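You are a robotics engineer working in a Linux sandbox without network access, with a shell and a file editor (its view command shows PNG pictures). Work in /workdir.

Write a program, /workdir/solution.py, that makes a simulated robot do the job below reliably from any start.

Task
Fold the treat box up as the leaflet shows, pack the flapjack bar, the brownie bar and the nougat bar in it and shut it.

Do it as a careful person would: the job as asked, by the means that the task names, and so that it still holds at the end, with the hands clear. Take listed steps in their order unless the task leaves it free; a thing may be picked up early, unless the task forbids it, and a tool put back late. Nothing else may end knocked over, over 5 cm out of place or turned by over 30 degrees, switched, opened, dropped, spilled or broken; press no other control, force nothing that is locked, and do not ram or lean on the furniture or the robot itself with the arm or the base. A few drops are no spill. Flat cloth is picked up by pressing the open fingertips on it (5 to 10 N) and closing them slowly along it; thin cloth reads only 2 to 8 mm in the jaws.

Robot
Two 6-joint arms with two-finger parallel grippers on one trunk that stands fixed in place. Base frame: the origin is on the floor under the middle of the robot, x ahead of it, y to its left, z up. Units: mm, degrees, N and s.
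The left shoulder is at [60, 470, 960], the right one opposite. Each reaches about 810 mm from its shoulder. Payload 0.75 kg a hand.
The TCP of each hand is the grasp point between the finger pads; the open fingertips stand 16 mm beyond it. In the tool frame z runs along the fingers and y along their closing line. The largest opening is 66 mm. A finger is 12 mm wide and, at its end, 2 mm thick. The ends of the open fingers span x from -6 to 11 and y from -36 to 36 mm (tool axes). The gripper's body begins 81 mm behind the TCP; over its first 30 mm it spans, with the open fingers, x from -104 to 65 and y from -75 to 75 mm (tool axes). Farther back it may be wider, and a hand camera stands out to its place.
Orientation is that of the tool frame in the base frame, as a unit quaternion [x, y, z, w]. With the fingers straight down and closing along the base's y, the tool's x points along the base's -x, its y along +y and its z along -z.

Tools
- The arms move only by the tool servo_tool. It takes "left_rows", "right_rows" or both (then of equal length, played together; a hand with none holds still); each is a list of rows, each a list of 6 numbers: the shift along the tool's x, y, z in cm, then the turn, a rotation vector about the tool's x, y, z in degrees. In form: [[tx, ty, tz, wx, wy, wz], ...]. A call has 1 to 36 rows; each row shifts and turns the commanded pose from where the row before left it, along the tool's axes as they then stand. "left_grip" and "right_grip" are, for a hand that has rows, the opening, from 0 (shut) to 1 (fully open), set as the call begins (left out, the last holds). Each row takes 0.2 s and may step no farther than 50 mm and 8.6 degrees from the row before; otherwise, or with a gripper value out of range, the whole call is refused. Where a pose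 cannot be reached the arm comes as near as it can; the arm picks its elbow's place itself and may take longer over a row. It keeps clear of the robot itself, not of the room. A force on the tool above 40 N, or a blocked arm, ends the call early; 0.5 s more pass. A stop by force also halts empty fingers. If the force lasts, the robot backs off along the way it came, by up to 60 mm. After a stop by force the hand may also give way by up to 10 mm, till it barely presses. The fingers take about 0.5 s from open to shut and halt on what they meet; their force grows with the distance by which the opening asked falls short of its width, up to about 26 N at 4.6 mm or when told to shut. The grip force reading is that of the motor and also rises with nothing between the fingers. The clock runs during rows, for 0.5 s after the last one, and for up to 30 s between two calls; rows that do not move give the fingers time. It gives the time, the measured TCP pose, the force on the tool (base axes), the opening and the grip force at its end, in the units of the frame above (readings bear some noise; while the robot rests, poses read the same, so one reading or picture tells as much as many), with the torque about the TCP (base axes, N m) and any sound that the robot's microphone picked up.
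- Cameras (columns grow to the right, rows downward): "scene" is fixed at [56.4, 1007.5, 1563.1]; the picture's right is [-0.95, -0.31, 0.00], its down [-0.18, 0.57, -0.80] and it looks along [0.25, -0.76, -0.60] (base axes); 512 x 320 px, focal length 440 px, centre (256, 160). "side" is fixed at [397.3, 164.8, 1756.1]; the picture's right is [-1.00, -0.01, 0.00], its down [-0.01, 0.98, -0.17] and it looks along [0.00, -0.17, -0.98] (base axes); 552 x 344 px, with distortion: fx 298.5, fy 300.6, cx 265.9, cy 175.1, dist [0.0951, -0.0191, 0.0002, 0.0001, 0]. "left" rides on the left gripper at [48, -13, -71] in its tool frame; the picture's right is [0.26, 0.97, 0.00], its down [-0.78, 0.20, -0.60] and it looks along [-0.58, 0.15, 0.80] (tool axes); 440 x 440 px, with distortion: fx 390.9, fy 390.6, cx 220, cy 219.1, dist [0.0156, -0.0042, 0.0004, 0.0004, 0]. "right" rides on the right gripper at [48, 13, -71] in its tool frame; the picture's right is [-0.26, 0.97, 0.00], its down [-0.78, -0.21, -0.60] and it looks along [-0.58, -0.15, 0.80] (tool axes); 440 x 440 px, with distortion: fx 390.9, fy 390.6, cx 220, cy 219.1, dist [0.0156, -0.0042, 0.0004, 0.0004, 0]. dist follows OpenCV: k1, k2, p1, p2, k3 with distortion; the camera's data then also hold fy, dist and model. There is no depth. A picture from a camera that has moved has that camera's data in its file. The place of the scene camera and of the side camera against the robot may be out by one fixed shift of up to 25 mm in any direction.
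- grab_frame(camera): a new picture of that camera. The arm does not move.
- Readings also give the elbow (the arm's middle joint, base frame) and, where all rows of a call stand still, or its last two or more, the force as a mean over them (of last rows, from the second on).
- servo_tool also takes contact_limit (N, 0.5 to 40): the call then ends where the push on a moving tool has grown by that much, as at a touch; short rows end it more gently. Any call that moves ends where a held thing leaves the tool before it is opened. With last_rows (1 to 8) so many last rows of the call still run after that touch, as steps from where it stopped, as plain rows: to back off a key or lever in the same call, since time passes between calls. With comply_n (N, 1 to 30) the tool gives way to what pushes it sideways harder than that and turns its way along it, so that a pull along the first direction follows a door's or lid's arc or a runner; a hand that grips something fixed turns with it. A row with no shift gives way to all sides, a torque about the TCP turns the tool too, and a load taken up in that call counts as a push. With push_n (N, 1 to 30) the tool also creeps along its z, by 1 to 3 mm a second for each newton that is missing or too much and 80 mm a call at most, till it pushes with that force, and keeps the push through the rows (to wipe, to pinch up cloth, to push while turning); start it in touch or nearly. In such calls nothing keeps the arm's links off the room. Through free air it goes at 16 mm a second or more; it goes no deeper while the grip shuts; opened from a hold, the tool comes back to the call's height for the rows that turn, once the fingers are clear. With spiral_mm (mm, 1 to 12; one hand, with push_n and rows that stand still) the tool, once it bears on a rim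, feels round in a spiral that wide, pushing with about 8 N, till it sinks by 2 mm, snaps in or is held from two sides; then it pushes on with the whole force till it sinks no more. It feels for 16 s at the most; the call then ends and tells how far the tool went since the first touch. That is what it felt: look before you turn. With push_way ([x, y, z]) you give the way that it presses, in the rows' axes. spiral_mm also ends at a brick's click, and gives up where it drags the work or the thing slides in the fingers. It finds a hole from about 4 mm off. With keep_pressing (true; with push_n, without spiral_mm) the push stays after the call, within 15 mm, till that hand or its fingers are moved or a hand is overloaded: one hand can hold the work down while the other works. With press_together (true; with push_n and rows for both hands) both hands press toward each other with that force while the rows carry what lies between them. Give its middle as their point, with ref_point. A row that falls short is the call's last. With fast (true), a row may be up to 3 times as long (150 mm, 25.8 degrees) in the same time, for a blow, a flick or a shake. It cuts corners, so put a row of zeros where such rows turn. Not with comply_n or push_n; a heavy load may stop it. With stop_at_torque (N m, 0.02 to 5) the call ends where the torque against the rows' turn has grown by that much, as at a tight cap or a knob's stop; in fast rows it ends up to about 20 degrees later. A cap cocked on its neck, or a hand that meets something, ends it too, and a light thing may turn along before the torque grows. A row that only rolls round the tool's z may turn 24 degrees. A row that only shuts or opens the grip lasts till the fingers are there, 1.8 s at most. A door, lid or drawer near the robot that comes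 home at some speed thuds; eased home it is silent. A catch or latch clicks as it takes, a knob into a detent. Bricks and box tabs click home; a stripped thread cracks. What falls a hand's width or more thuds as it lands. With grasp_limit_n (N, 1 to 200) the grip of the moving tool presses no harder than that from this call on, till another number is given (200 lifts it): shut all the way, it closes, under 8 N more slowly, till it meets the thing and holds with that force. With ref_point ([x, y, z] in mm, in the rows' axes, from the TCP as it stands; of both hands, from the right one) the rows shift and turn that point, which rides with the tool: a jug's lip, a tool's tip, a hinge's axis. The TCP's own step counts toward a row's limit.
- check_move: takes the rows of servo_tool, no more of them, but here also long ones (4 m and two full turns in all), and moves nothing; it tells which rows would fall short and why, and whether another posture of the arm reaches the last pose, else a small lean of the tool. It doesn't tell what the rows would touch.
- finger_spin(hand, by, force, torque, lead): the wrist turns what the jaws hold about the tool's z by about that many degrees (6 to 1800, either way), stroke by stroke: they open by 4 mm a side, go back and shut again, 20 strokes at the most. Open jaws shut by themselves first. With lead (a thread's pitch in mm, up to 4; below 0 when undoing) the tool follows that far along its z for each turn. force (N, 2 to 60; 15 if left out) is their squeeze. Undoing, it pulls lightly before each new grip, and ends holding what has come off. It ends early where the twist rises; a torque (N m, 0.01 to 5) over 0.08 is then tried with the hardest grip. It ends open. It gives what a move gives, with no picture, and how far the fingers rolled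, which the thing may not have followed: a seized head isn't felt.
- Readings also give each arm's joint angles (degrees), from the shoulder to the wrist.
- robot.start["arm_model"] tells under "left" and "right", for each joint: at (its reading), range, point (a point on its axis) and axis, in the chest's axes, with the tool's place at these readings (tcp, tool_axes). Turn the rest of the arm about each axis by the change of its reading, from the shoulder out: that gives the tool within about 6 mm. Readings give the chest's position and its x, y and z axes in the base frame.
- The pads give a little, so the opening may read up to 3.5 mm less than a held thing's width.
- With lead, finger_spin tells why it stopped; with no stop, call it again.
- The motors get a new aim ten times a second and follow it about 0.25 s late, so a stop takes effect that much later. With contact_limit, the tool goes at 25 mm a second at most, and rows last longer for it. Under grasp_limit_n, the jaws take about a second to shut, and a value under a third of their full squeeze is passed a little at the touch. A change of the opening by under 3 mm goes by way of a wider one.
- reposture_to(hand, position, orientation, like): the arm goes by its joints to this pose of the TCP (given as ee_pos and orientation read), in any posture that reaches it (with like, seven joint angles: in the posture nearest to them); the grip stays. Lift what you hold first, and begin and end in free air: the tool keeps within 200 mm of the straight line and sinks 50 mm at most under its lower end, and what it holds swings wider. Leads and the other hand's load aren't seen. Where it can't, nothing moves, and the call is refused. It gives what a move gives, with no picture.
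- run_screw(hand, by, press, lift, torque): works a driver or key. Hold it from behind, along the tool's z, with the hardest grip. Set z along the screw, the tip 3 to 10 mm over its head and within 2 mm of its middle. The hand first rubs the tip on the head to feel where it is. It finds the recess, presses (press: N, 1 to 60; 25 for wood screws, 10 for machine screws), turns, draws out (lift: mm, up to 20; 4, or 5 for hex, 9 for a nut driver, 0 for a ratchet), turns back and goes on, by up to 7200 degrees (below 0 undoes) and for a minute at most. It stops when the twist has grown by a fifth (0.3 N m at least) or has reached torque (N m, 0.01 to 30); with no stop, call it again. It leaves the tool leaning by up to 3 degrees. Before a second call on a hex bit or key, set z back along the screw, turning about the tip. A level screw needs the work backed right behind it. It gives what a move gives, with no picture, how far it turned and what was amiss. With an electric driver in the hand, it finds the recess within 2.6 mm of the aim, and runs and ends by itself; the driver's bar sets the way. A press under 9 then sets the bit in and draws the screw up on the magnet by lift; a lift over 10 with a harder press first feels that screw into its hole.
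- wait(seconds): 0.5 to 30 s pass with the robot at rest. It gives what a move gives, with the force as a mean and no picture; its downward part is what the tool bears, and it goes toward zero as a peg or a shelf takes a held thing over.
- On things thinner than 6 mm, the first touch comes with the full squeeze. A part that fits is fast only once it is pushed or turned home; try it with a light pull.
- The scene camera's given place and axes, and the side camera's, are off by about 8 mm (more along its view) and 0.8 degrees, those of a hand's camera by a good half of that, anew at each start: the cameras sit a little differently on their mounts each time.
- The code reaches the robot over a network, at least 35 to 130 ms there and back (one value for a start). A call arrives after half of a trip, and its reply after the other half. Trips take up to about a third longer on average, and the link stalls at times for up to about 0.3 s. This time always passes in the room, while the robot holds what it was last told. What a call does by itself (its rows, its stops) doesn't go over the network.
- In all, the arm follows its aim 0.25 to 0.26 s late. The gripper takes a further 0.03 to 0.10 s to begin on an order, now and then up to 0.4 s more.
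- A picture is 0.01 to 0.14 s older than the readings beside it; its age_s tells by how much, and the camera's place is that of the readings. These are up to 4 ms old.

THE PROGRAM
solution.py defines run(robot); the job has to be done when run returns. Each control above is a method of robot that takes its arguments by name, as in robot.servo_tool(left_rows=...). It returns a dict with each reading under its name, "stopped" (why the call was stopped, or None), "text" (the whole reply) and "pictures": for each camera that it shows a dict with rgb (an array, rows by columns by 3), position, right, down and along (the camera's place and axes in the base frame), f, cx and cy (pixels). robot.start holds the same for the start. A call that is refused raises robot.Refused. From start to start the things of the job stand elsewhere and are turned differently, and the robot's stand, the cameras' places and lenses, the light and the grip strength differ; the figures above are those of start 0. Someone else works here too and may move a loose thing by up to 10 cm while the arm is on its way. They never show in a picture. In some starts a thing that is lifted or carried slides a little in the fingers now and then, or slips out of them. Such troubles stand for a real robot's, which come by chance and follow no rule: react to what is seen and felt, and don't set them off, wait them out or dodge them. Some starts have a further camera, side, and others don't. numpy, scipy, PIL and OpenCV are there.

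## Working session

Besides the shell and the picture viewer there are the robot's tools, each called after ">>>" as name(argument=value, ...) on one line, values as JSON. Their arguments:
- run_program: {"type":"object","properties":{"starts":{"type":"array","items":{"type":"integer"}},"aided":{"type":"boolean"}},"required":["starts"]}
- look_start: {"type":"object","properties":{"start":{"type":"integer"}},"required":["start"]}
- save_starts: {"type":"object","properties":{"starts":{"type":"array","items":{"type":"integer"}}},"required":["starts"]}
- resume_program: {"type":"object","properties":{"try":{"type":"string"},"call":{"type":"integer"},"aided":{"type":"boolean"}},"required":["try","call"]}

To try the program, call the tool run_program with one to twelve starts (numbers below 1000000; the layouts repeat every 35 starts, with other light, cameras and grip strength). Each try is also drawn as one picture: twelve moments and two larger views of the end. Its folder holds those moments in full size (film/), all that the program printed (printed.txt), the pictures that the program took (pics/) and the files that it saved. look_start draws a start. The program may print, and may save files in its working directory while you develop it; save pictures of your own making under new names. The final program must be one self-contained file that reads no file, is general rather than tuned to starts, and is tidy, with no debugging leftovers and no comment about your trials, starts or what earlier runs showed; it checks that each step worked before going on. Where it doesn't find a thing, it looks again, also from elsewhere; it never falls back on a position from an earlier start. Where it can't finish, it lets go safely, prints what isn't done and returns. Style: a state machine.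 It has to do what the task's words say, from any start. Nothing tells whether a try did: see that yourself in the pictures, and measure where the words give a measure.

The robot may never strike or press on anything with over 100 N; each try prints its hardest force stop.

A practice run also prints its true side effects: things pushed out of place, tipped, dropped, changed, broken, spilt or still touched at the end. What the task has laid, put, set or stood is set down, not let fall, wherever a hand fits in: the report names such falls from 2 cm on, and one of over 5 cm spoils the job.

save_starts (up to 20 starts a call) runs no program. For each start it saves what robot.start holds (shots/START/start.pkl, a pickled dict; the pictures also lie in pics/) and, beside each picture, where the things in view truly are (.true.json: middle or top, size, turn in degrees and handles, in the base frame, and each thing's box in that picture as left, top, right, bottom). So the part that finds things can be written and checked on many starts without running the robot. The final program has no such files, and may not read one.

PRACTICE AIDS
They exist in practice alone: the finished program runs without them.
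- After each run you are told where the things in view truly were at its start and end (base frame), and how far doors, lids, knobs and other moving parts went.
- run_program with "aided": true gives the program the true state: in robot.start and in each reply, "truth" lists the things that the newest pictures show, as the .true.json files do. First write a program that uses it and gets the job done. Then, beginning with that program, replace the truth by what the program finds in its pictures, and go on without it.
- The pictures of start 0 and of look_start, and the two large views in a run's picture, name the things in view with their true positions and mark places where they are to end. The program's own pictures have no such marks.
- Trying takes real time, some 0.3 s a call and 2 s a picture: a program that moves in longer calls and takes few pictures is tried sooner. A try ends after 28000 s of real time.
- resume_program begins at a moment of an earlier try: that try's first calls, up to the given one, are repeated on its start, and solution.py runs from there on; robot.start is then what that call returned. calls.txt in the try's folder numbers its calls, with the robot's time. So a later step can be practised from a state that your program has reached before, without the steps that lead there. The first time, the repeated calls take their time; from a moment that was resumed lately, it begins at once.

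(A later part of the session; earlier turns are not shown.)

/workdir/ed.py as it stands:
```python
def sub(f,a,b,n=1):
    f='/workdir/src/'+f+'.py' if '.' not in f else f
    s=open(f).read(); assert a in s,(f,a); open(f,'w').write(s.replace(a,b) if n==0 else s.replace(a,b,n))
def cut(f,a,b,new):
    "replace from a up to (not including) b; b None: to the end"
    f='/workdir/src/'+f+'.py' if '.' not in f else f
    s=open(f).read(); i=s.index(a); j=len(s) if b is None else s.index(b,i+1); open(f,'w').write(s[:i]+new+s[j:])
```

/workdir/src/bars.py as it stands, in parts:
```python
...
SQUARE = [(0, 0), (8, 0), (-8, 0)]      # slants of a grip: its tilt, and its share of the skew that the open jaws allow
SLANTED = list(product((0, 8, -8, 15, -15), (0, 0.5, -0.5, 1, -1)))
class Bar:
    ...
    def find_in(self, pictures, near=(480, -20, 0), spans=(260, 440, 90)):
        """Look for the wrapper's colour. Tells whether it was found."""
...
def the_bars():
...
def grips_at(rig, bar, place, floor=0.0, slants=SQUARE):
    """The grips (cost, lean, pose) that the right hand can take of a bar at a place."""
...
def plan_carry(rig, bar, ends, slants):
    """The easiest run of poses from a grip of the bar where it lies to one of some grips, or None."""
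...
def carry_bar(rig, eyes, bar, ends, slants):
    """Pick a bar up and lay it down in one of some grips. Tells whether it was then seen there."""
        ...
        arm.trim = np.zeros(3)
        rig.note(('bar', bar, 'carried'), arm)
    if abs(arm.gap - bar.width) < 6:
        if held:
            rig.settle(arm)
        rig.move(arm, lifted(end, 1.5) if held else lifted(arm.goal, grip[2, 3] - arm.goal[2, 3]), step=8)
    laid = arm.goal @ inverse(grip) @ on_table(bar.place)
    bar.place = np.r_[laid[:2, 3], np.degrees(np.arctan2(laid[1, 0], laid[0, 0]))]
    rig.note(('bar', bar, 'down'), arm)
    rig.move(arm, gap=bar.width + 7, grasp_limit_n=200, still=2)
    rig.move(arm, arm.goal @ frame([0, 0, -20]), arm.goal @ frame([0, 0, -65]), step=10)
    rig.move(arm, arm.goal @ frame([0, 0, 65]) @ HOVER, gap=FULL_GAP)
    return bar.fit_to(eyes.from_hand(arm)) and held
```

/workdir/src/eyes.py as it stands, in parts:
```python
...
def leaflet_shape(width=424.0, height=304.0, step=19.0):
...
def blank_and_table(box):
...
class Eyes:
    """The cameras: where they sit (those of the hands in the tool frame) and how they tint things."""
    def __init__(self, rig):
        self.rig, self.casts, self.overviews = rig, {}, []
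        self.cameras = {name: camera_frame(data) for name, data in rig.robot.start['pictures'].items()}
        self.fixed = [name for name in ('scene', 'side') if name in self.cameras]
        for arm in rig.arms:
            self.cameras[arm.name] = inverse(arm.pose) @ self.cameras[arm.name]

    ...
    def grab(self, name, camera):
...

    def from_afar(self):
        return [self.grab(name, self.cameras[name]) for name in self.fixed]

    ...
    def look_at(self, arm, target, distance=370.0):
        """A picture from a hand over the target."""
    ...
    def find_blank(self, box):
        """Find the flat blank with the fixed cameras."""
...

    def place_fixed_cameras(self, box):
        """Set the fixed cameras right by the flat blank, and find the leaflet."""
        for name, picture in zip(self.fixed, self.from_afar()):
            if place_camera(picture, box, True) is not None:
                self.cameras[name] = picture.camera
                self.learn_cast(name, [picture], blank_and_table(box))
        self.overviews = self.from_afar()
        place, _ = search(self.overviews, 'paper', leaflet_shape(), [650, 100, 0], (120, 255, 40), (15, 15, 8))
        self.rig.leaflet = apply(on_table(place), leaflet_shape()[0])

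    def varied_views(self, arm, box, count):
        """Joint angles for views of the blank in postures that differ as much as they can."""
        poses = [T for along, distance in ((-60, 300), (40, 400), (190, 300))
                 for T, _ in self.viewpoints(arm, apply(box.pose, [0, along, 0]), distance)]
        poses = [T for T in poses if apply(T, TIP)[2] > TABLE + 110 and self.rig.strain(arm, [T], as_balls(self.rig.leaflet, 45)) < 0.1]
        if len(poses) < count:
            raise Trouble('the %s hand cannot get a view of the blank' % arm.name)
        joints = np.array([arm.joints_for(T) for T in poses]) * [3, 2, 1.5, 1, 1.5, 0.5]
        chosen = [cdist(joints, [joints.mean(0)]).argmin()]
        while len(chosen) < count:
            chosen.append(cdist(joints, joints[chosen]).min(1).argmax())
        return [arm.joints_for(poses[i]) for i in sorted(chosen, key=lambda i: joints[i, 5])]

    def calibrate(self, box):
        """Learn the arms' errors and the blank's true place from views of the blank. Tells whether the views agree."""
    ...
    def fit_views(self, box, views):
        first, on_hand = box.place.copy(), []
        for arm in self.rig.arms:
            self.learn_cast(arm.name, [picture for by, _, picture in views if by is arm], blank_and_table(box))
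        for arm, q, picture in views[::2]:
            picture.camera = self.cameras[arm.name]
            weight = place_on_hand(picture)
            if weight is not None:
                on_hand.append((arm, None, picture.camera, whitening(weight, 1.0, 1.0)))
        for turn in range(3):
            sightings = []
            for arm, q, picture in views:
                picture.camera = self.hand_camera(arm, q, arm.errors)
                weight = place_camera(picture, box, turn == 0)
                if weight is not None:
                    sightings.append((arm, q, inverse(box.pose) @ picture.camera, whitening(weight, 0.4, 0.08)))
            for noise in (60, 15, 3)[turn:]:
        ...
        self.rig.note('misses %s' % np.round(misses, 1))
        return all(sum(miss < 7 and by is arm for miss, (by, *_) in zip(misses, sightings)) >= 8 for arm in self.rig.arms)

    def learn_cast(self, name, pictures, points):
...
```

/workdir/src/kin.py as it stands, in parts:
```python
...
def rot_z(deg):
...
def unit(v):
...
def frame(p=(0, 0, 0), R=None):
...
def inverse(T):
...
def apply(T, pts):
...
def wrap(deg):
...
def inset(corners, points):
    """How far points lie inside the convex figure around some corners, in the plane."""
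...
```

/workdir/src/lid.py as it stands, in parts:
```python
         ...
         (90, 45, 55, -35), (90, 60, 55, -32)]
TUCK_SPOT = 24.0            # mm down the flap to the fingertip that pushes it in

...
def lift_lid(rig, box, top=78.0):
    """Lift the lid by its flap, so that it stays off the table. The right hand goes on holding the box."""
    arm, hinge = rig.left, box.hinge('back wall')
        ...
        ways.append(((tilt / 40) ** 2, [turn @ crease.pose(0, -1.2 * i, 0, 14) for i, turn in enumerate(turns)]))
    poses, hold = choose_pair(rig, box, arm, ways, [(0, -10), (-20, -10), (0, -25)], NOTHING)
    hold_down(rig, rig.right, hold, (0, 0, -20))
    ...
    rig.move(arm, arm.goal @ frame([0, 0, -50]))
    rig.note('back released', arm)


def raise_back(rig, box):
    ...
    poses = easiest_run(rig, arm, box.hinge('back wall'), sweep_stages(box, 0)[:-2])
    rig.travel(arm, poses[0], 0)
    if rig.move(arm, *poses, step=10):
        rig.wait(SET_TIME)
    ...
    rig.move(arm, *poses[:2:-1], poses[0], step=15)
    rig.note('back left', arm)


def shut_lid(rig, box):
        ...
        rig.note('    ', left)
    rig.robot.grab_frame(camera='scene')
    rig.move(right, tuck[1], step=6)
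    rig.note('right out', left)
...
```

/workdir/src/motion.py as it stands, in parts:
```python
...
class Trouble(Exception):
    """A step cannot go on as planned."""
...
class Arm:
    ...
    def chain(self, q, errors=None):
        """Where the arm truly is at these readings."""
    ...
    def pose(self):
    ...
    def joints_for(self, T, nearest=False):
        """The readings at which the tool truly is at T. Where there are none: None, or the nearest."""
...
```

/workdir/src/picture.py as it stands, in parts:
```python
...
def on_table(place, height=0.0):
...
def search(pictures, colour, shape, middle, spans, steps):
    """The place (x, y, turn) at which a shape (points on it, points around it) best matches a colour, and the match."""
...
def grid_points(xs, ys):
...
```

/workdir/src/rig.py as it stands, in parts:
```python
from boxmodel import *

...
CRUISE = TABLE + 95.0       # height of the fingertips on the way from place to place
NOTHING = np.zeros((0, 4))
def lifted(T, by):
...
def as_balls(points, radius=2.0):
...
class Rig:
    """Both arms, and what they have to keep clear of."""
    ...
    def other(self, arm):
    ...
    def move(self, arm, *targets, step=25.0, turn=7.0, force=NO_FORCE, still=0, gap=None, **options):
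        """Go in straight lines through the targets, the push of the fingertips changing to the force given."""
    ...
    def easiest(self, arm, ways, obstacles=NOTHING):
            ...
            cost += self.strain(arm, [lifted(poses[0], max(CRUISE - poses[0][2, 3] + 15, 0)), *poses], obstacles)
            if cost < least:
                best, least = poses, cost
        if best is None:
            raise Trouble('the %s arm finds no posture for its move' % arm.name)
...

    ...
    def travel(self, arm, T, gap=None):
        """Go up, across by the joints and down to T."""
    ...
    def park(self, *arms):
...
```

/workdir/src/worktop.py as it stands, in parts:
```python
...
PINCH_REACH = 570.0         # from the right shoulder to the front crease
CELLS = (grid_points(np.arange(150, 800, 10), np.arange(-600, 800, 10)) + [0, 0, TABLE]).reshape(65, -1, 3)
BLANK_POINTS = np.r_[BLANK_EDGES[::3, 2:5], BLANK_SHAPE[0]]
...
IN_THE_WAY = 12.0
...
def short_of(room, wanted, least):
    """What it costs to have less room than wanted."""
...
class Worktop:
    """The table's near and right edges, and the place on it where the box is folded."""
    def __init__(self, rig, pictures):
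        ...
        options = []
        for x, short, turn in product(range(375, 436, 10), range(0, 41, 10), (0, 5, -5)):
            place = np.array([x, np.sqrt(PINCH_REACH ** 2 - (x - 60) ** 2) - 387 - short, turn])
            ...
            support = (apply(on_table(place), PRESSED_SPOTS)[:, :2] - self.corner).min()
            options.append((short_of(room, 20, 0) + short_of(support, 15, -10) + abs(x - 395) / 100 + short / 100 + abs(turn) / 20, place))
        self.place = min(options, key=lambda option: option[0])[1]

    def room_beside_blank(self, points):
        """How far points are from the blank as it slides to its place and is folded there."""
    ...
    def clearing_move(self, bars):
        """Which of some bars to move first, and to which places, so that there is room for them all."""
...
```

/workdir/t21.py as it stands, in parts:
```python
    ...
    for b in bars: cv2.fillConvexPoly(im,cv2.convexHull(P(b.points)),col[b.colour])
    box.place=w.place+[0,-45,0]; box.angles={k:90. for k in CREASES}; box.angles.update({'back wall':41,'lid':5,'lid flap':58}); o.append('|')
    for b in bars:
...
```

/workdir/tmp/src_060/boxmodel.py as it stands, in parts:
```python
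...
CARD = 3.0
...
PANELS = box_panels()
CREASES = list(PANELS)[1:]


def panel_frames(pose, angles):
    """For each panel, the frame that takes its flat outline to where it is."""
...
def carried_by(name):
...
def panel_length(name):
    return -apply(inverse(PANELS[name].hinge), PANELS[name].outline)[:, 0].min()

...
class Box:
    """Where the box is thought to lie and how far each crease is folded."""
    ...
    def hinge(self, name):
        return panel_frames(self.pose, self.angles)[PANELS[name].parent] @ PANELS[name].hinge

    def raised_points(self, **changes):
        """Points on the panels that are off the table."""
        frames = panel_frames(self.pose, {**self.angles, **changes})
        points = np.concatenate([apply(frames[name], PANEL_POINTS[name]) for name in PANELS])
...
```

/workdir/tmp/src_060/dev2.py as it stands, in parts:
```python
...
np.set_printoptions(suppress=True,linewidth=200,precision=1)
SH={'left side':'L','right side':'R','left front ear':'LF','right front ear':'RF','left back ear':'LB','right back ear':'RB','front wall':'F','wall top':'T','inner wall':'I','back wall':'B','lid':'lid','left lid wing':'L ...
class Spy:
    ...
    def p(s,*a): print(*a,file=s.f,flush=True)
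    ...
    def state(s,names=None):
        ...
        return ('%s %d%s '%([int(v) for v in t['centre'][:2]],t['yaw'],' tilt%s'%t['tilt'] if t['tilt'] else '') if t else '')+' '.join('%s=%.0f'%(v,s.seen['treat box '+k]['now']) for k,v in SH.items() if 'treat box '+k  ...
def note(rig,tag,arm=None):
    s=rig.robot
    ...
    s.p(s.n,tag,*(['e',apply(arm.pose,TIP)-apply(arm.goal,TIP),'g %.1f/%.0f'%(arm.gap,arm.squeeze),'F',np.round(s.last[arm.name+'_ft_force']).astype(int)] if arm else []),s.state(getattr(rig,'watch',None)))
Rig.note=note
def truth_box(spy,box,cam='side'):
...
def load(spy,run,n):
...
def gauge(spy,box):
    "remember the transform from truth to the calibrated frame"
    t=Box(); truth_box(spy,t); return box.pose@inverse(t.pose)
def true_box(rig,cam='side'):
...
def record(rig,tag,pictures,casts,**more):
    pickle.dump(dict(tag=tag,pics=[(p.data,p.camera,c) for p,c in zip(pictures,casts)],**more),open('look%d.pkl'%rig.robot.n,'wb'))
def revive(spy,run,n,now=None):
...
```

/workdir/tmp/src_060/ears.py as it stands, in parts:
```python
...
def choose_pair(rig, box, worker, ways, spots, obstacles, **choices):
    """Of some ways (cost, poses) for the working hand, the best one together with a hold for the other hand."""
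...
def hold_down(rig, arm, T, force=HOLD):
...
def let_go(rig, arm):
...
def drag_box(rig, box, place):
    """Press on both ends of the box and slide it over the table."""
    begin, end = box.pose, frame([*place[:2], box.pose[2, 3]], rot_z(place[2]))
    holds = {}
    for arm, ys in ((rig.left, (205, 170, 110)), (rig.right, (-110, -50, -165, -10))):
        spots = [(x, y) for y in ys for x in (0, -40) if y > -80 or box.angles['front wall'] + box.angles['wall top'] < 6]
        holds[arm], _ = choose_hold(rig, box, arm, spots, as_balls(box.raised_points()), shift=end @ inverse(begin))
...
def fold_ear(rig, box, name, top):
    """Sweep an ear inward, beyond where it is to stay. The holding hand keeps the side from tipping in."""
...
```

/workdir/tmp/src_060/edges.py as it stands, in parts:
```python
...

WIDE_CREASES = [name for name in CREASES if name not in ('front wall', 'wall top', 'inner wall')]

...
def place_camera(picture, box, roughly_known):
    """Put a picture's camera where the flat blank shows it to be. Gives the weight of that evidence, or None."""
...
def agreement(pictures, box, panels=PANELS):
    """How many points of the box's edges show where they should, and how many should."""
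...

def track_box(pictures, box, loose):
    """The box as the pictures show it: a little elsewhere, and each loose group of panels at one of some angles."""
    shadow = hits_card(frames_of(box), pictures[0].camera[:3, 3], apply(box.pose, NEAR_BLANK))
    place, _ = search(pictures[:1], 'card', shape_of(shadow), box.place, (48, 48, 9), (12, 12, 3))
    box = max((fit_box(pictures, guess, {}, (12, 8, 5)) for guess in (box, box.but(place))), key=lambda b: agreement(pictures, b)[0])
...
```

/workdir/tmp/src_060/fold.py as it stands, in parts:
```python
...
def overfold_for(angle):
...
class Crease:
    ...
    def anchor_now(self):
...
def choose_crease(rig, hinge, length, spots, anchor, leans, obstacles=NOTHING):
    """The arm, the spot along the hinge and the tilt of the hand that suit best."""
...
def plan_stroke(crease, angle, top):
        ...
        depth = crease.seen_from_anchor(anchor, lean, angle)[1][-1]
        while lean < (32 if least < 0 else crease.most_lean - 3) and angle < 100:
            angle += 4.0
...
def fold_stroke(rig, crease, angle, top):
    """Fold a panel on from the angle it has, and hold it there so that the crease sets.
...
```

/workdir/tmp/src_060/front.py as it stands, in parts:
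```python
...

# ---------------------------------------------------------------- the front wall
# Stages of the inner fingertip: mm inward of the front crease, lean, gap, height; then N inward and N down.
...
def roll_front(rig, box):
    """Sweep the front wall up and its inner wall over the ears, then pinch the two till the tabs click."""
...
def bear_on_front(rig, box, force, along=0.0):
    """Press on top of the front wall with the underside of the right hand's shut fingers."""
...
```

View /workdir/tmp/a.png

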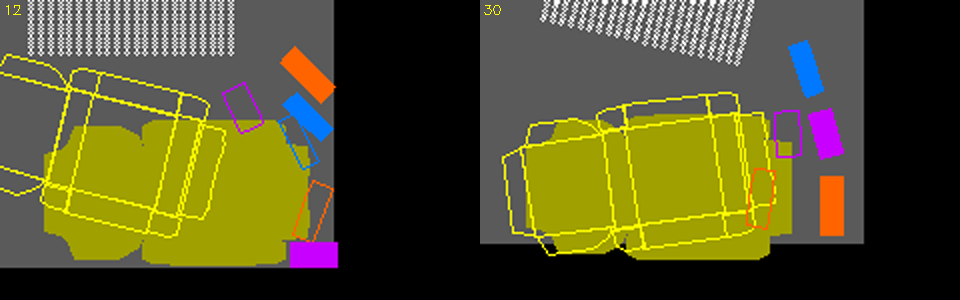

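```bash
cd /workdir && python3 - <<'E'
from ed import *
sub('worktop',"CELLS = (grid_points(np.arange(150, 800, 10), np.arange(-600, 800, 10)) + [0, 0, TABLE]).reshape(65, -1, 3)","CELLS = (grid_points(np.arange(150, 570, 10), np.arange(-500, 700, 10)) + [0, 0, TABLE]).reshape(42, -1, 3)")
sub('worktop',"range(0, 41, 10), (0, 5, -5)","(-16, -8, 0, 10, 20, 30, 40), (0, 5, -5)")
sub('worktop',"""            options.append((short_of(room, 20, 0) + short_of(support, 15, -10) + abs(x - 395) / 100 + short / 100 + abs(turn) / 20, place))""",
"""            cost = short_of(room, 20, 0) + short_of(support, 15, -10) + short_of(place[1] - self.corner[1], 256, 240)
            options.append((cost + abs(x - 395) / 100 + abs(short) / 100 + abs(turn) / 20, place))""")
# eyes
cut('eyes','    def place_fixed_cameras','    def varied_views','''    def place_fixed_cameras(self, box):
        """Set the fixed cameras right by the flat blank, and find the leaflet. Gives their pictures."""
        pictures = self.from_afar()
        for name, picture in zip(self.fixed, pictures):
            if place_camera(picture, box, True) is not None:
                self.cameras[name] = picture.camera
                self.learn_cast(name, [picture], blank_and_table(box))
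            picture.camera = self.cameras[name]
            self.rig.note('%s %s' % (name, getattr(picture, 'report', None)))
        place, _ = search(pictures, 'paper', leaflet_shape(), [650, 100, 0], (120, 255, 40), (15, 15, 8))
        self.rig.leaflet = apply(on_table(place), leaflet_shape()[0])
        return pictures

''')
sub('eyes','self.rig, self.casts, self.overviews = rig, {}, []','self.rig, self.casts = rig, {}')
sub('edges','def track_box(pictures, box, loose):','def track_box(pictures, box, loose, spans=(48, 48, 9)):')
sub('edges','box.place, (48, 48, 9), (12, 12, 3))','box.place, spans, (12, 12, 3))')
# strokes
sub('fold',"and angle < 100:","and angle < min(top - 17, 100):")
sub('fold',"""        if cost < least:
            cost += abs(arm.joints_for(poses[0])[5]) / 2000 + abs(along) / 2000
""","""        if cost < least:
            cost += abs(arm.joints_for(poses[0])[5]) / 2000 + abs(along) / 2000
""")
sub('ears',"""    begin, end = box.pose, frame([*place[:2], box.pose[2, 3]], rot_z(place[2]))
""","""    lack = place - box.place
    begin, end = box.pose, on_table(place + np.r_[6 * unit(lack[:2]), np.clip(lack[2] / 4, -1.5, 1.5)], CARD / 2)
""")
sub('ears',"if y > -80 or box.angles['front wall'] + box.angles['wall top'] < 6]","if y > -80 or sum(box.angles[name] for name in FRONT) < 6]")
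sub('boxmodel',"CREASES = list(PANELS)[1:]","CREASES = list(PANELS)[1:]\nFRONT = ('front wall', 'wall top', 'inner wall')")
sub('edges',"if name not in ('front wall', 'wall top', 'inner wall')]","if name not in FRONT]")
sub('boxmodel',"    def raised_points(self, **changes):","""    def height_of(self, name, y):
        \"\"\"How far a point on the blank's middle line is off the table.\"\"\"
        return apply(panel_frames(np.eye(4), self.angles)[name], [0, y, 0])[2]

    def raised_points(self):""")
sub('boxmodel',"{**self.angles, **changes})","self.angles)")
cut('front','LIFT =','RAISE =','''LIFT = [(-112, -20, 0, 3, 0, 0), (-99, -20, 0, 3, 5, 0), (-94, -22, 0, 17, 8, 0), (-85, -25, 0, 28, 7, 0),
        (-74, -27, 0, 27, 5, 0), (-64, -27, 0, 25, 3, 0), (-53, -30, 0, 29, 4, -2), (-45, -33, 0, 40, 4, -2),
        (-34, -36, 0, 49, 4, -1)]
''')
sub('lid',"""    rig.note('back released', arm)""","""    let_go(rig, rig.right)
    rig.note('back released', arm)""")
sub('lid',' The right hand goes on holding the box.','')
sub('lid',"""    rig.travel(arm, poses[0], 0)
    if rig.move(arm, *poses, step=10):""","""    hold_down(rig, rig.right, choose_pair(rig, box, arm, [(0, poses)], IN_TRAY, NOTHING)[1], (0, 0, -20))
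    rig.travel(arm, poses[0], 0)
    if rig.move(arm, *poses, step=10):""")
sub('lid',"""    rig.note('back left', arm)""","""    let_go(rig, rig.right)
    rig.note('back left', arm)""")
sub('lid',"[(0, -10), (-20, -10), (0, -25)]","IN_TRAY")
sub('lid',"TUCK_SPOT =","IN_TRAY = [(0, -10), (-20, -10), (0, -25)]\nTUCK_SPOT =")
sub('lid',"    rig.robot.grab_frame(camera='scene')\n","    rig.note(('picture',))\n")
open('src/lid.py','a').write('''    rig.move(left, gap=52)
    let_go(rig, left)
    rig.move(right, lifted(right.goal, 40))
    rig.note('lid released', left)
''')
E
cat > src/job.py <<'E'
from worktop import *

# ---------------------------------------------------------------- the job

ANY_ANGLE = range(-12, 125, 4)
SIDES = ('right side', 'left side')
EARS = ('left back ear', 'right back ear', 'left front ear', 'right front ear')
LID = {'back wall': range(0, 91, 6), 'lid': range(0, 91, 10)}


class GiveUp(Exception):
    """A step has been tried too often."""


class Job:
    """The state machine. Each state checks what is done, does one piece of work and names the next state."""

    STATES = ('survey', 'find_bars', 'clear_table', 'crease_front', 'fold_sides', 'fold_ears', 'square_sides',
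              'close_front', 'fold_lid_edges', 'fold_back', 'pack_bars', 'shut_box', 'done')

    def __init__(self, robot):
        self.box, self.bars = Box(), the_bars()
        self.rig = Rig(robot, self.box, self.bars)
        self.eyes, self.worktop = Eyes(self.rig), None
        self.state, self.interrupted = 'survey', None
        self.tries, self.shortfalls = Counter(), Counter()
        self.loose = []     # groups of creases that have been worked since the last look

    def run(self):
        while self.state != 'done':
            self.rig.note(('state', self))
            try:
                self.state = getattr(self, self.state)()
            except (Trouble, self.rig.robot.Refused) as trouble:
                print('In %s: %s.' % (self.state, trouble))
                self.rig.note('TROUBLE %s' % trouble)
                self.state, self.interrupted = 'recover', self.interrupted or self.state
            except GiveUp as reason:
                undone = self.STATES[self.STATES.index(self.interrupted or self.state):-1]
                print('Giving up on %s. Not done: %s.' % (reason, ', '.join(undone).replace('_', ' ')))
                self.rig.note('GIVEUP %s' % reason)
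                self.state = 'done'
        self.rig.withdraw()

    # ---- shared by the states

    def attempt(self, what, most):
        self.tries[what] += 1
        if self.tries[what] > most:
            raise GiveUp(what)

    def look(self, arm, along):
        """Find the box anew. Where a view leaves doubt, look from elsewhere, and wider."""
        box, best, most = self.box, None, 0.55
        for hand, distance, spans in ((arm, 370, (48, 48, 9)), (self.rig.other(arm), 440, (132, 132, 30)), (arm, 480, (132, 132, 30))):
            pictures = [self.eyes.look_at(hand, apply(box.pose, [0, along, 0]), distance + box.height_of('lid', 297) / 2),
                        self.eyes.from_scene()]
            seen = track_box(pictures, box, self.loose, spans)
            shown, due = agreement(pictures, seen)
            self.rig.note(('look', self, hand, pictures, seen, shown, due))
            if shown / due > most:
                best, most = seen, shown / due
            if most > 0.78:
                break
            along = 40
        if best is None:
            raise Trouble('the box is not seen where it was')
        box.place, box.angles, self.loose = best.place, best.angles, []

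    def misplaced(self, within=22.0):
        """Tells whether the box had strayed from its place; if so it is slid back."""
        lack = self.worktop.place - self.box.place
        if np.hypot(*lack[:2]) < within and abs(wrap(lack[2])) < within / 3:
            return False
        self.attempt('sliding the box to its place', 25)
        drag_box(self.rig, self.box, self.worktop.place)
        self.look(self.rig.left, 40)
        return True

    def stroke(self, name, angle, top, spots):
        """One stroke at a crease that lies on the table, and a look at what it did."""
        hinge = self.box.pose @ PANELS[name].hinge
        crease = choose_crease(self.rig, hinge, panel_length(name), spots, 15 if angle < SLIDING else 30, (0, 25, 50),
                               as_balls(self.box.raised_points()))
        self.rig.note('== %s %s %s %s %s' % (name, crease.arm.name, crease.along, crease.side, crease.tilts))
        self.rig.park(self.rig.other(crease.arm))
        fold_stroke(self.rig, crease, angle, top)
        self.look(crease.arm, 0.9 * PANELS[name].hinge[1, 3])

    def fold_on(self, name, wanted, spots):
        """Tells whether a panel was short of the angle wanted; if so it is folded further."""
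        angle = self.box.angles[name]
        if angle > wanted - 5 - 2 * max(self.tries[name] - 4, 0):
            return False
        if not self.misplaced():
            self.attempt(name, 9)
            if self.tries[name] > 3:
                self.shortfalls[name] += min(wanted - angle, 8)
            self.loose = [{name: ANY_ANGLE}] + [{ear: range(-24, 25, 8)} for ear in carried_by(name)[1:]]
            self.stroke(name, angle, min(overfold_for(wanted) - 2 + self.shortfalls[name], 166), spots)
        return True

    def locate(self, bar):
        """Find a bar anew: with the fixed cameras, else from the right hand."""
        if not bar.find_in(self.eyes.from_afar()):
            targets = [] if bar.place is None else [bar.place[:2]]
            if not any(bar.find_in([self.eyes.look_at(self.rig.right, np.r_[target, TABLE], 430)])
                       for target in targets + [(400, -170), (560, -150), self.box.place[:2]]):
                raise Trouble('the %s is not to be seen' % bar.name)
        self.rig.note(('bar', bar, 'located'))

    def move_bar(self, bar, ends, slants):
        self.attempt('moving the ' + bar.name, 9)
        self.rig.park(self.rig.left)
        if not carry_bar(self.rig, self.eyes, bar, ends, slants):
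            self.rig.park(self.rig.right)
            self.locate(bar)
        self.rig.note(('bar', bar, 'moved'))

    def set_aside(self, bars):
        """Move one of some bars to a free place within easy reach."""
        bar, places = self.worktop.clearing_move(bars)
        for place in places:
            ends = grips_at(self.rig, bar, place)
            if plan_carry(self.rig, bar, ends, SLANTED):
                return self.move_bar(bar, ends, SLANTED)
        raise Trouble('the %s cannot be moved to a free place' % bar.name)

    def is_packed(self, bar):
        x, y, _ = apply(inverse(self.box.pose), bar.points).T
        return abs(x).max() < 84 and -60 < y.min() and y.max() < 82

    # ---- the states

    def recover(self):
        self.attempt('the job after many troubles', 14)
        self.rig.withdraw()
        if self.worktop:
            self.look(self.rig.left, 40)
        state, self.interrupted = self.interrupted, None
        return state

    def survey(self):
        """Find the flat blank, and by it learn how the arms and the cameras truly stand."""
        self.attempt('finding the blank', 4)
        self.rig.park(*self.rig.arms)
        if not self.eyes.find_blank(self.box):
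            raise Trouble('the blank is not to be seen')
        self.eyes.place_fixed_cameras(self.box)
        if not self.eyes.calibrate(self.box):
            raise Trouble('the views of the blank disagree')
        self.rig.note(('calibrated',))
        return 'find_bars'

    def find_bars(self):
        pictures = self.eyes.place_fixed_cameras(self.box)
        for bar in self.bars:
            self.locate(bar)
        middle = np.mean([bar.place[:2] for bar in self.bars], 0)
        self.worktop = Worktop(self.rig, pictures + [self.eyes.look_at(self.rig.right, np.r_[middle - 30, TABLE], 450)])
        self.rig.note('corner %s place %s' % (self.worktop.corner, self.worktop.place))
        return 'clear_table'

    def clear_table(self):
        """Get the bars out of the blank's way, and slide it to where both hands reach it."""
        in_the_way = [bar for bar in self.bars if self.worktop.room_beside_blank(bar.points).min()
                      < IN_THE_WAY - 5 * min(self.tries['moving the ' + bar.name], 1.5)]
        if in_the_way:
            self.set_aside(in_the_way)
        return 'clear_table' if in_the_way or self.misplaced() else 'crease_front'

    def crease_front(self):
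        """Bend the front end up a little, so that a finger can get under it when the ears stand."""
        height = self.box.height_of('inner wall', -187.5)
        if height > 10:
            return 'fold_sides'
        self.attempt('creasing the front end', 6)
        self.loose = [{'wall top': range(0, 25, 6), 'inner wall': range(0, 46, 5)}]
        self.stroke('inner wall', np.degrees(height / 46), 58, (0,))
        return 'crease_front'

    def fold_sides(self):
        return 'fold_sides' if any(self.fold_on(name, 87, (0, 60, -60)) for name in SIDES) else 'fold_ears'

    def fold_ears(self):
        for name in EARS:
            if self.box.angles[name] < 72:
                if not self.misplaced():
                    self.attempt(name, 4)
                    side = PANELS[name].parent
                    self.loose = [{name: ANY_ANGLE}, {side: self.box.angles[side] + np.arange(-15, 6, 5)}]
                    self.rig.park(*self.rig.arms)
                    fold_ear(self.rig, self.box, name, overfold_for(88) + 6 * ('back' in name) + 6 * (self.tries[name] > 1))
                    self.look(*((self.rig.left, 30) if 'back' in name else (self.rig.right, -30)))
                return 'fold_ears'
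        return 'square_sides'

    def square_sides(self):
        """Folding the ears lets the sides sag outward: push them upright again."""
        for name in SIDES:
            what = 'squaring the ' + name
            if self.box.angles[name] < 84 - 3 * self.tries[what]:
                if not self.misplaced():
                    self.attempt(what, 4)
                    self.loose = [{name: ANY_ANGLE}] + [{ear: range(60, 111, 10)} for ear in carried_by(name)[1:]]
                    self.stroke(name, self.box.angles[name], 85 + 10 * self.tries[what], (0, 30, -30))
                return 'square_sides'
        return 'close_front'

    def close_front(self):
        """Roll the front wall over the ears till its tabs click."""
        stands = min(self.box.angles[name] for name in FRONT) > 65
        if stands and (self.rig.sounds.count('click') >= 2 or self.tries['the front wall'] > 2):
            bear_on_front(self.rig, self.box, 22)
            let_go(self.rig, self.rig.right)
            self.worktop.place[1] -= 45
            return 'fold_lid_edges'
        if not self.misplaced(15):
            self.attempt('the front wall', 6)
            self.loose = [dict.fromkeys(FRONT, (0, 25, 55, 90))] + [{name: range(70, 101, 5)} for name in SIDES]
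            self.rig.park(self.rig.right)
            roll_front(self.rig, self.box)
            self.look(self.rig.right, -40)
        return 'close_front'

    def fold_lid_edges(self):
        """The wings have to slip in by themselves; the flap is left short, so that its spring holds the lid shut."""
        edges = (('right lid wing', 94, (0, 30)), ('left lid wing', 94, (0,)), ('lid flap', 56, (0, 50, -50)))
        return 'fold_lid_edges' if any(self.fold_on(*edge) for edge in edges) else 'fold_back'

    def fold_back(self):
        """Stand the back wall up. It springs back to a lean that leaves the tray open."""
        if self.tries['raising the back wall'] and self.box.angles['back wall'] > 33:
            return 'pack_bars'
        if self.box.height_of('lid', 297) > 60:
            self.attempt('raising the back wall', 3)
            self.loose = [LID]
            raise_back(self.rig, self.box)
        elif self.misplaced(15):
            return 'fold_back'
        else:
            self.attempt('lifting the lid', 4)
            self.loose = [LID]
            self.rig.park(self.rig.left)
            lift_lid(self.rig, self.box)
        self.look(self.rig.right, 60)
        return 'fold_back'

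    def pack_bars(self):
        for bar in self.bars:
            if not self.is_packed(bar):
                slot = np.r_[apply(self.box.pose, [bar.slot, 8, 0])[:2], self.box.place[2] + 90]
                ends = grips_at(self.rig, bar, slot, CARD, [(-bar.slot / 10, 0)])
                if plan_carry(self.rig, bar, ends, SQUARE):
                    self.move_bar(bar, ends, SQUARE)
                else:
                    self.set_aside([bar])
                self.look(self.rig.right, 30)
                return 'pack_bars'
        return 'shut_box'

    def shut_box(self):
        if self.box.height_of('lid', 297) < 56 and self.box.angles['lid'] > 60:
            return 'done'
        self.attempt('shutting the lid', 4)
        self.loose = [LID]
        shut_lid(self.rig, self.box)
        self.look(self.rig.right, 30)
        return 'shut_box'


def run(robot):
    Job(robot).run()
E
python3 - <<'E'
from ed import *
sub('eyes',"    def from_afar(self):","""    def from_scene(self):
        return self.grab('scene', self.cameras['scene'])

    def from_afar(self):""")
sub('eyes',"miss < 7 and by is arm for miss, (by, *_) in zip(misses, sightings)) >= 8","miss < 9 and by is arm for miss, (by, *_) in zip(misses, sightings)) >= 7")
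sub('boxmodel',"""    return -apply(inverse(PANELS[name].hinge), PANELS[name].outline)[:, 0].min()""",
"""    \"\"\"From a panel's crease to its edge, without the tabs.\"\"\"
    return -apply(inverse(PANELS[name].hinge), PANELS[name].outline)[:, 0].min() - CARD * (name == 'inner wall')""")
open('src/rig.py','a').write('''
    def withdraw(self):
        """Let go of whatever is held or pressed, and get both hands clear."""
        for arm in self.arms:
            try:
                if apply(arm.pose, TIP)[2] < CRUISE + 100:
                    self.move(arm, gap=arm.gap + 10, grasp_limit_n=200, still=2)
                    self.move(arm, arm.chain(arm.joints_for(arm.goal @ frame([0, 0, -40]), nearest=True))[0], step=10)
                self.park(arm)
            except (Trouble, self.robot.Refused) as trouble:
                print('While getting clear: %s.' % trouble)
''')
sub('bars',"""    rig.note(('bar', bar, 'down'), arm)""","""    bar.floor = CARD * (inset(apply(rig.box.pose, PANELS['base'].outline), bar.place) > 0)
    rig.note(('bar', bar, 'down'), arm)""")
cut('dev2','def note(','Rig.note=note','''WATCH={'crease_front':['wall top','inner wall'],'close_front':['front wall','wall top','inner wall','left side','right side','left front ear','right front ear'],'fold_lid_edges':['left lid wing','right lid wing','lid flap'],'fold_back':['back wall','lid','lid flap'],'shut_box':['back wall','lid','lid flap','left lid wing','right lid wing'],'survey':[],'find_bars':[],'clear_table':[],'pack_bars':[]}
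def note(rig,tag,arm=None):
    s=rig.robot
    if isinstance(tag,tuple):
        kind=tag[0]
        if kind=='state':
            job=tag[1]; rig.watch=WATCH.get(job.state); rig.robot=None; pickle.dump(job,open('job%d.pkl'%s.n,'wb')); rig.robot=s
            s.p('##',s.n,job.state,'t=%d'%s.last['clock'],'real %d'%(time.time()-s.t0))
            if job.state in s.until: raise Stop()
            return
        if kind=='picture': return s.grab_frame(camera='scene') and None
        if kind=='look':
            _,job,hand,ps,b,shown,due=tag; t=true_box(rig,None) if s.T else b
            record(rig,job.loose,ps,[job.eyes.casts[n] for n in (hand.name,'scene')],before=job.box,truth=t)
            return s.p(s.n,'LOOK',np.int32(b.place),b.place-t.place,' '.join('%s=%d/%d'%(SH[k],round(t.angles[k]),round(b.angles[k])) for k in SH if abs(b.angles[k]-t.angles[k])>5 and 'treat box '+k in s.seen or any(k in g for g in job.loose)),'%.2f'%(shown/due))
        if kind=='calibrated':
            if s.T: rig.G=gauge(s,rig.box)
            return
        if kind=='bar':
            b=tag[1]; t=s.seen.get(b.name); o=''
            if t:
                c=apply(rig.G,t['centre']); o='err %s z %.0f tilt %s'%(np.r_[b.place[:2]-c[:2],wrap(2*(b.place[2]-t['yaw']-np.degrees(np.arctan2(rig.G[1,0],rig.G[0,0]))))/2],t['centre'][2],t['tilt'])
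            tag='BAR %s %s %s %s %s'%(b.name[0],tag[2],np.int32(b.place),o,np.round(b.report,2).tolist() if tag[2] in('aim','unseen','located','moved') else '')
        if kind=='stage':
            if not getattr(rig,'detail',0): return
            tag='stage %.0f lean %.0f gap %.0f anchor %s'%(*tag[2:],tag[1].anchor_now())
    s.p(s.n,tag,*(['e',apply(arm.pose,TIP)-apply(arm.goal,TIP),'g %.1f/%.0f'%(arm.gap,arm.squeeze),'F',np.round(s.last[arm.name+'_ft_force']).astype(int)] if arm else []),s.state(getattr(rig,'watch',None)))
class Stop(Exception): pass
def drive(robot,resume=None,until=(),prep=None):
    import job as J,glob
    spy=Spy(robot); spy.until=until; spy.t0=time.time()
    if resume:
        j=pickle.load(open(glob.glob('/workdir/runs/%s/job%d.pkl'%resume)[0],'rb')); j.rig.robot=spy; spy.n=resume[1]
    else: j=J.Job(spy)
    if prep: prep(j)
    try: j.run()
    except Stop: pass
    except Exception: spy.p('CRASH',traceback.format_exc()[-900:])
    spy.p('## END',spy.n,j.state,'real %d cpu %d'%(time.time()-spy.t0,time.process_time()))
''')
sub('dev2',"pics=[(p.data,p.camera,c)","pics=[({**p.data,'rgb':np.uint8(p.data['rgb'])},p.camera,c)")
E
cat > go.sh <<'E'
#!/bin/bash
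# go.sh "drive-args"
cat > /workdir/solution.py <<F
import sys; sys.path.insert(0,'/workdir/src')
from job import *
from dev2 import *
$2
def run(robot): drive(robot,$1)
F
E
chmod +x go.sh; ./go.sh "until=('fold_sides',)"; python3 t21.py 11 12 28; python3 -m pyflakes src/job.py 2>&1 | grep -v "may be undefined" | head; python3 -c "import solution"; df -h /workdir | tail -1
```

```text
11 [ 186 -314] [395  74   0] f#0/0.1/0.0 | 0.0+0.9 0.0+1.6 0.0+0.0 1s
12 [ 246 -164] [395  90   0] b#0/4.1/0.8 f#0/3.1/0.0 n#0/1.4/0.0 | 0.0+0.9 0.0+1.6 0.3+0.2 3s
28 [ 206 -314] [395  74   0] | 0.0+0.9 0.0+1.6 1.1+0.0 0s
python3.13: No module named pyflakes
/dev/vda        252G  2.3G   79G   3% /
```

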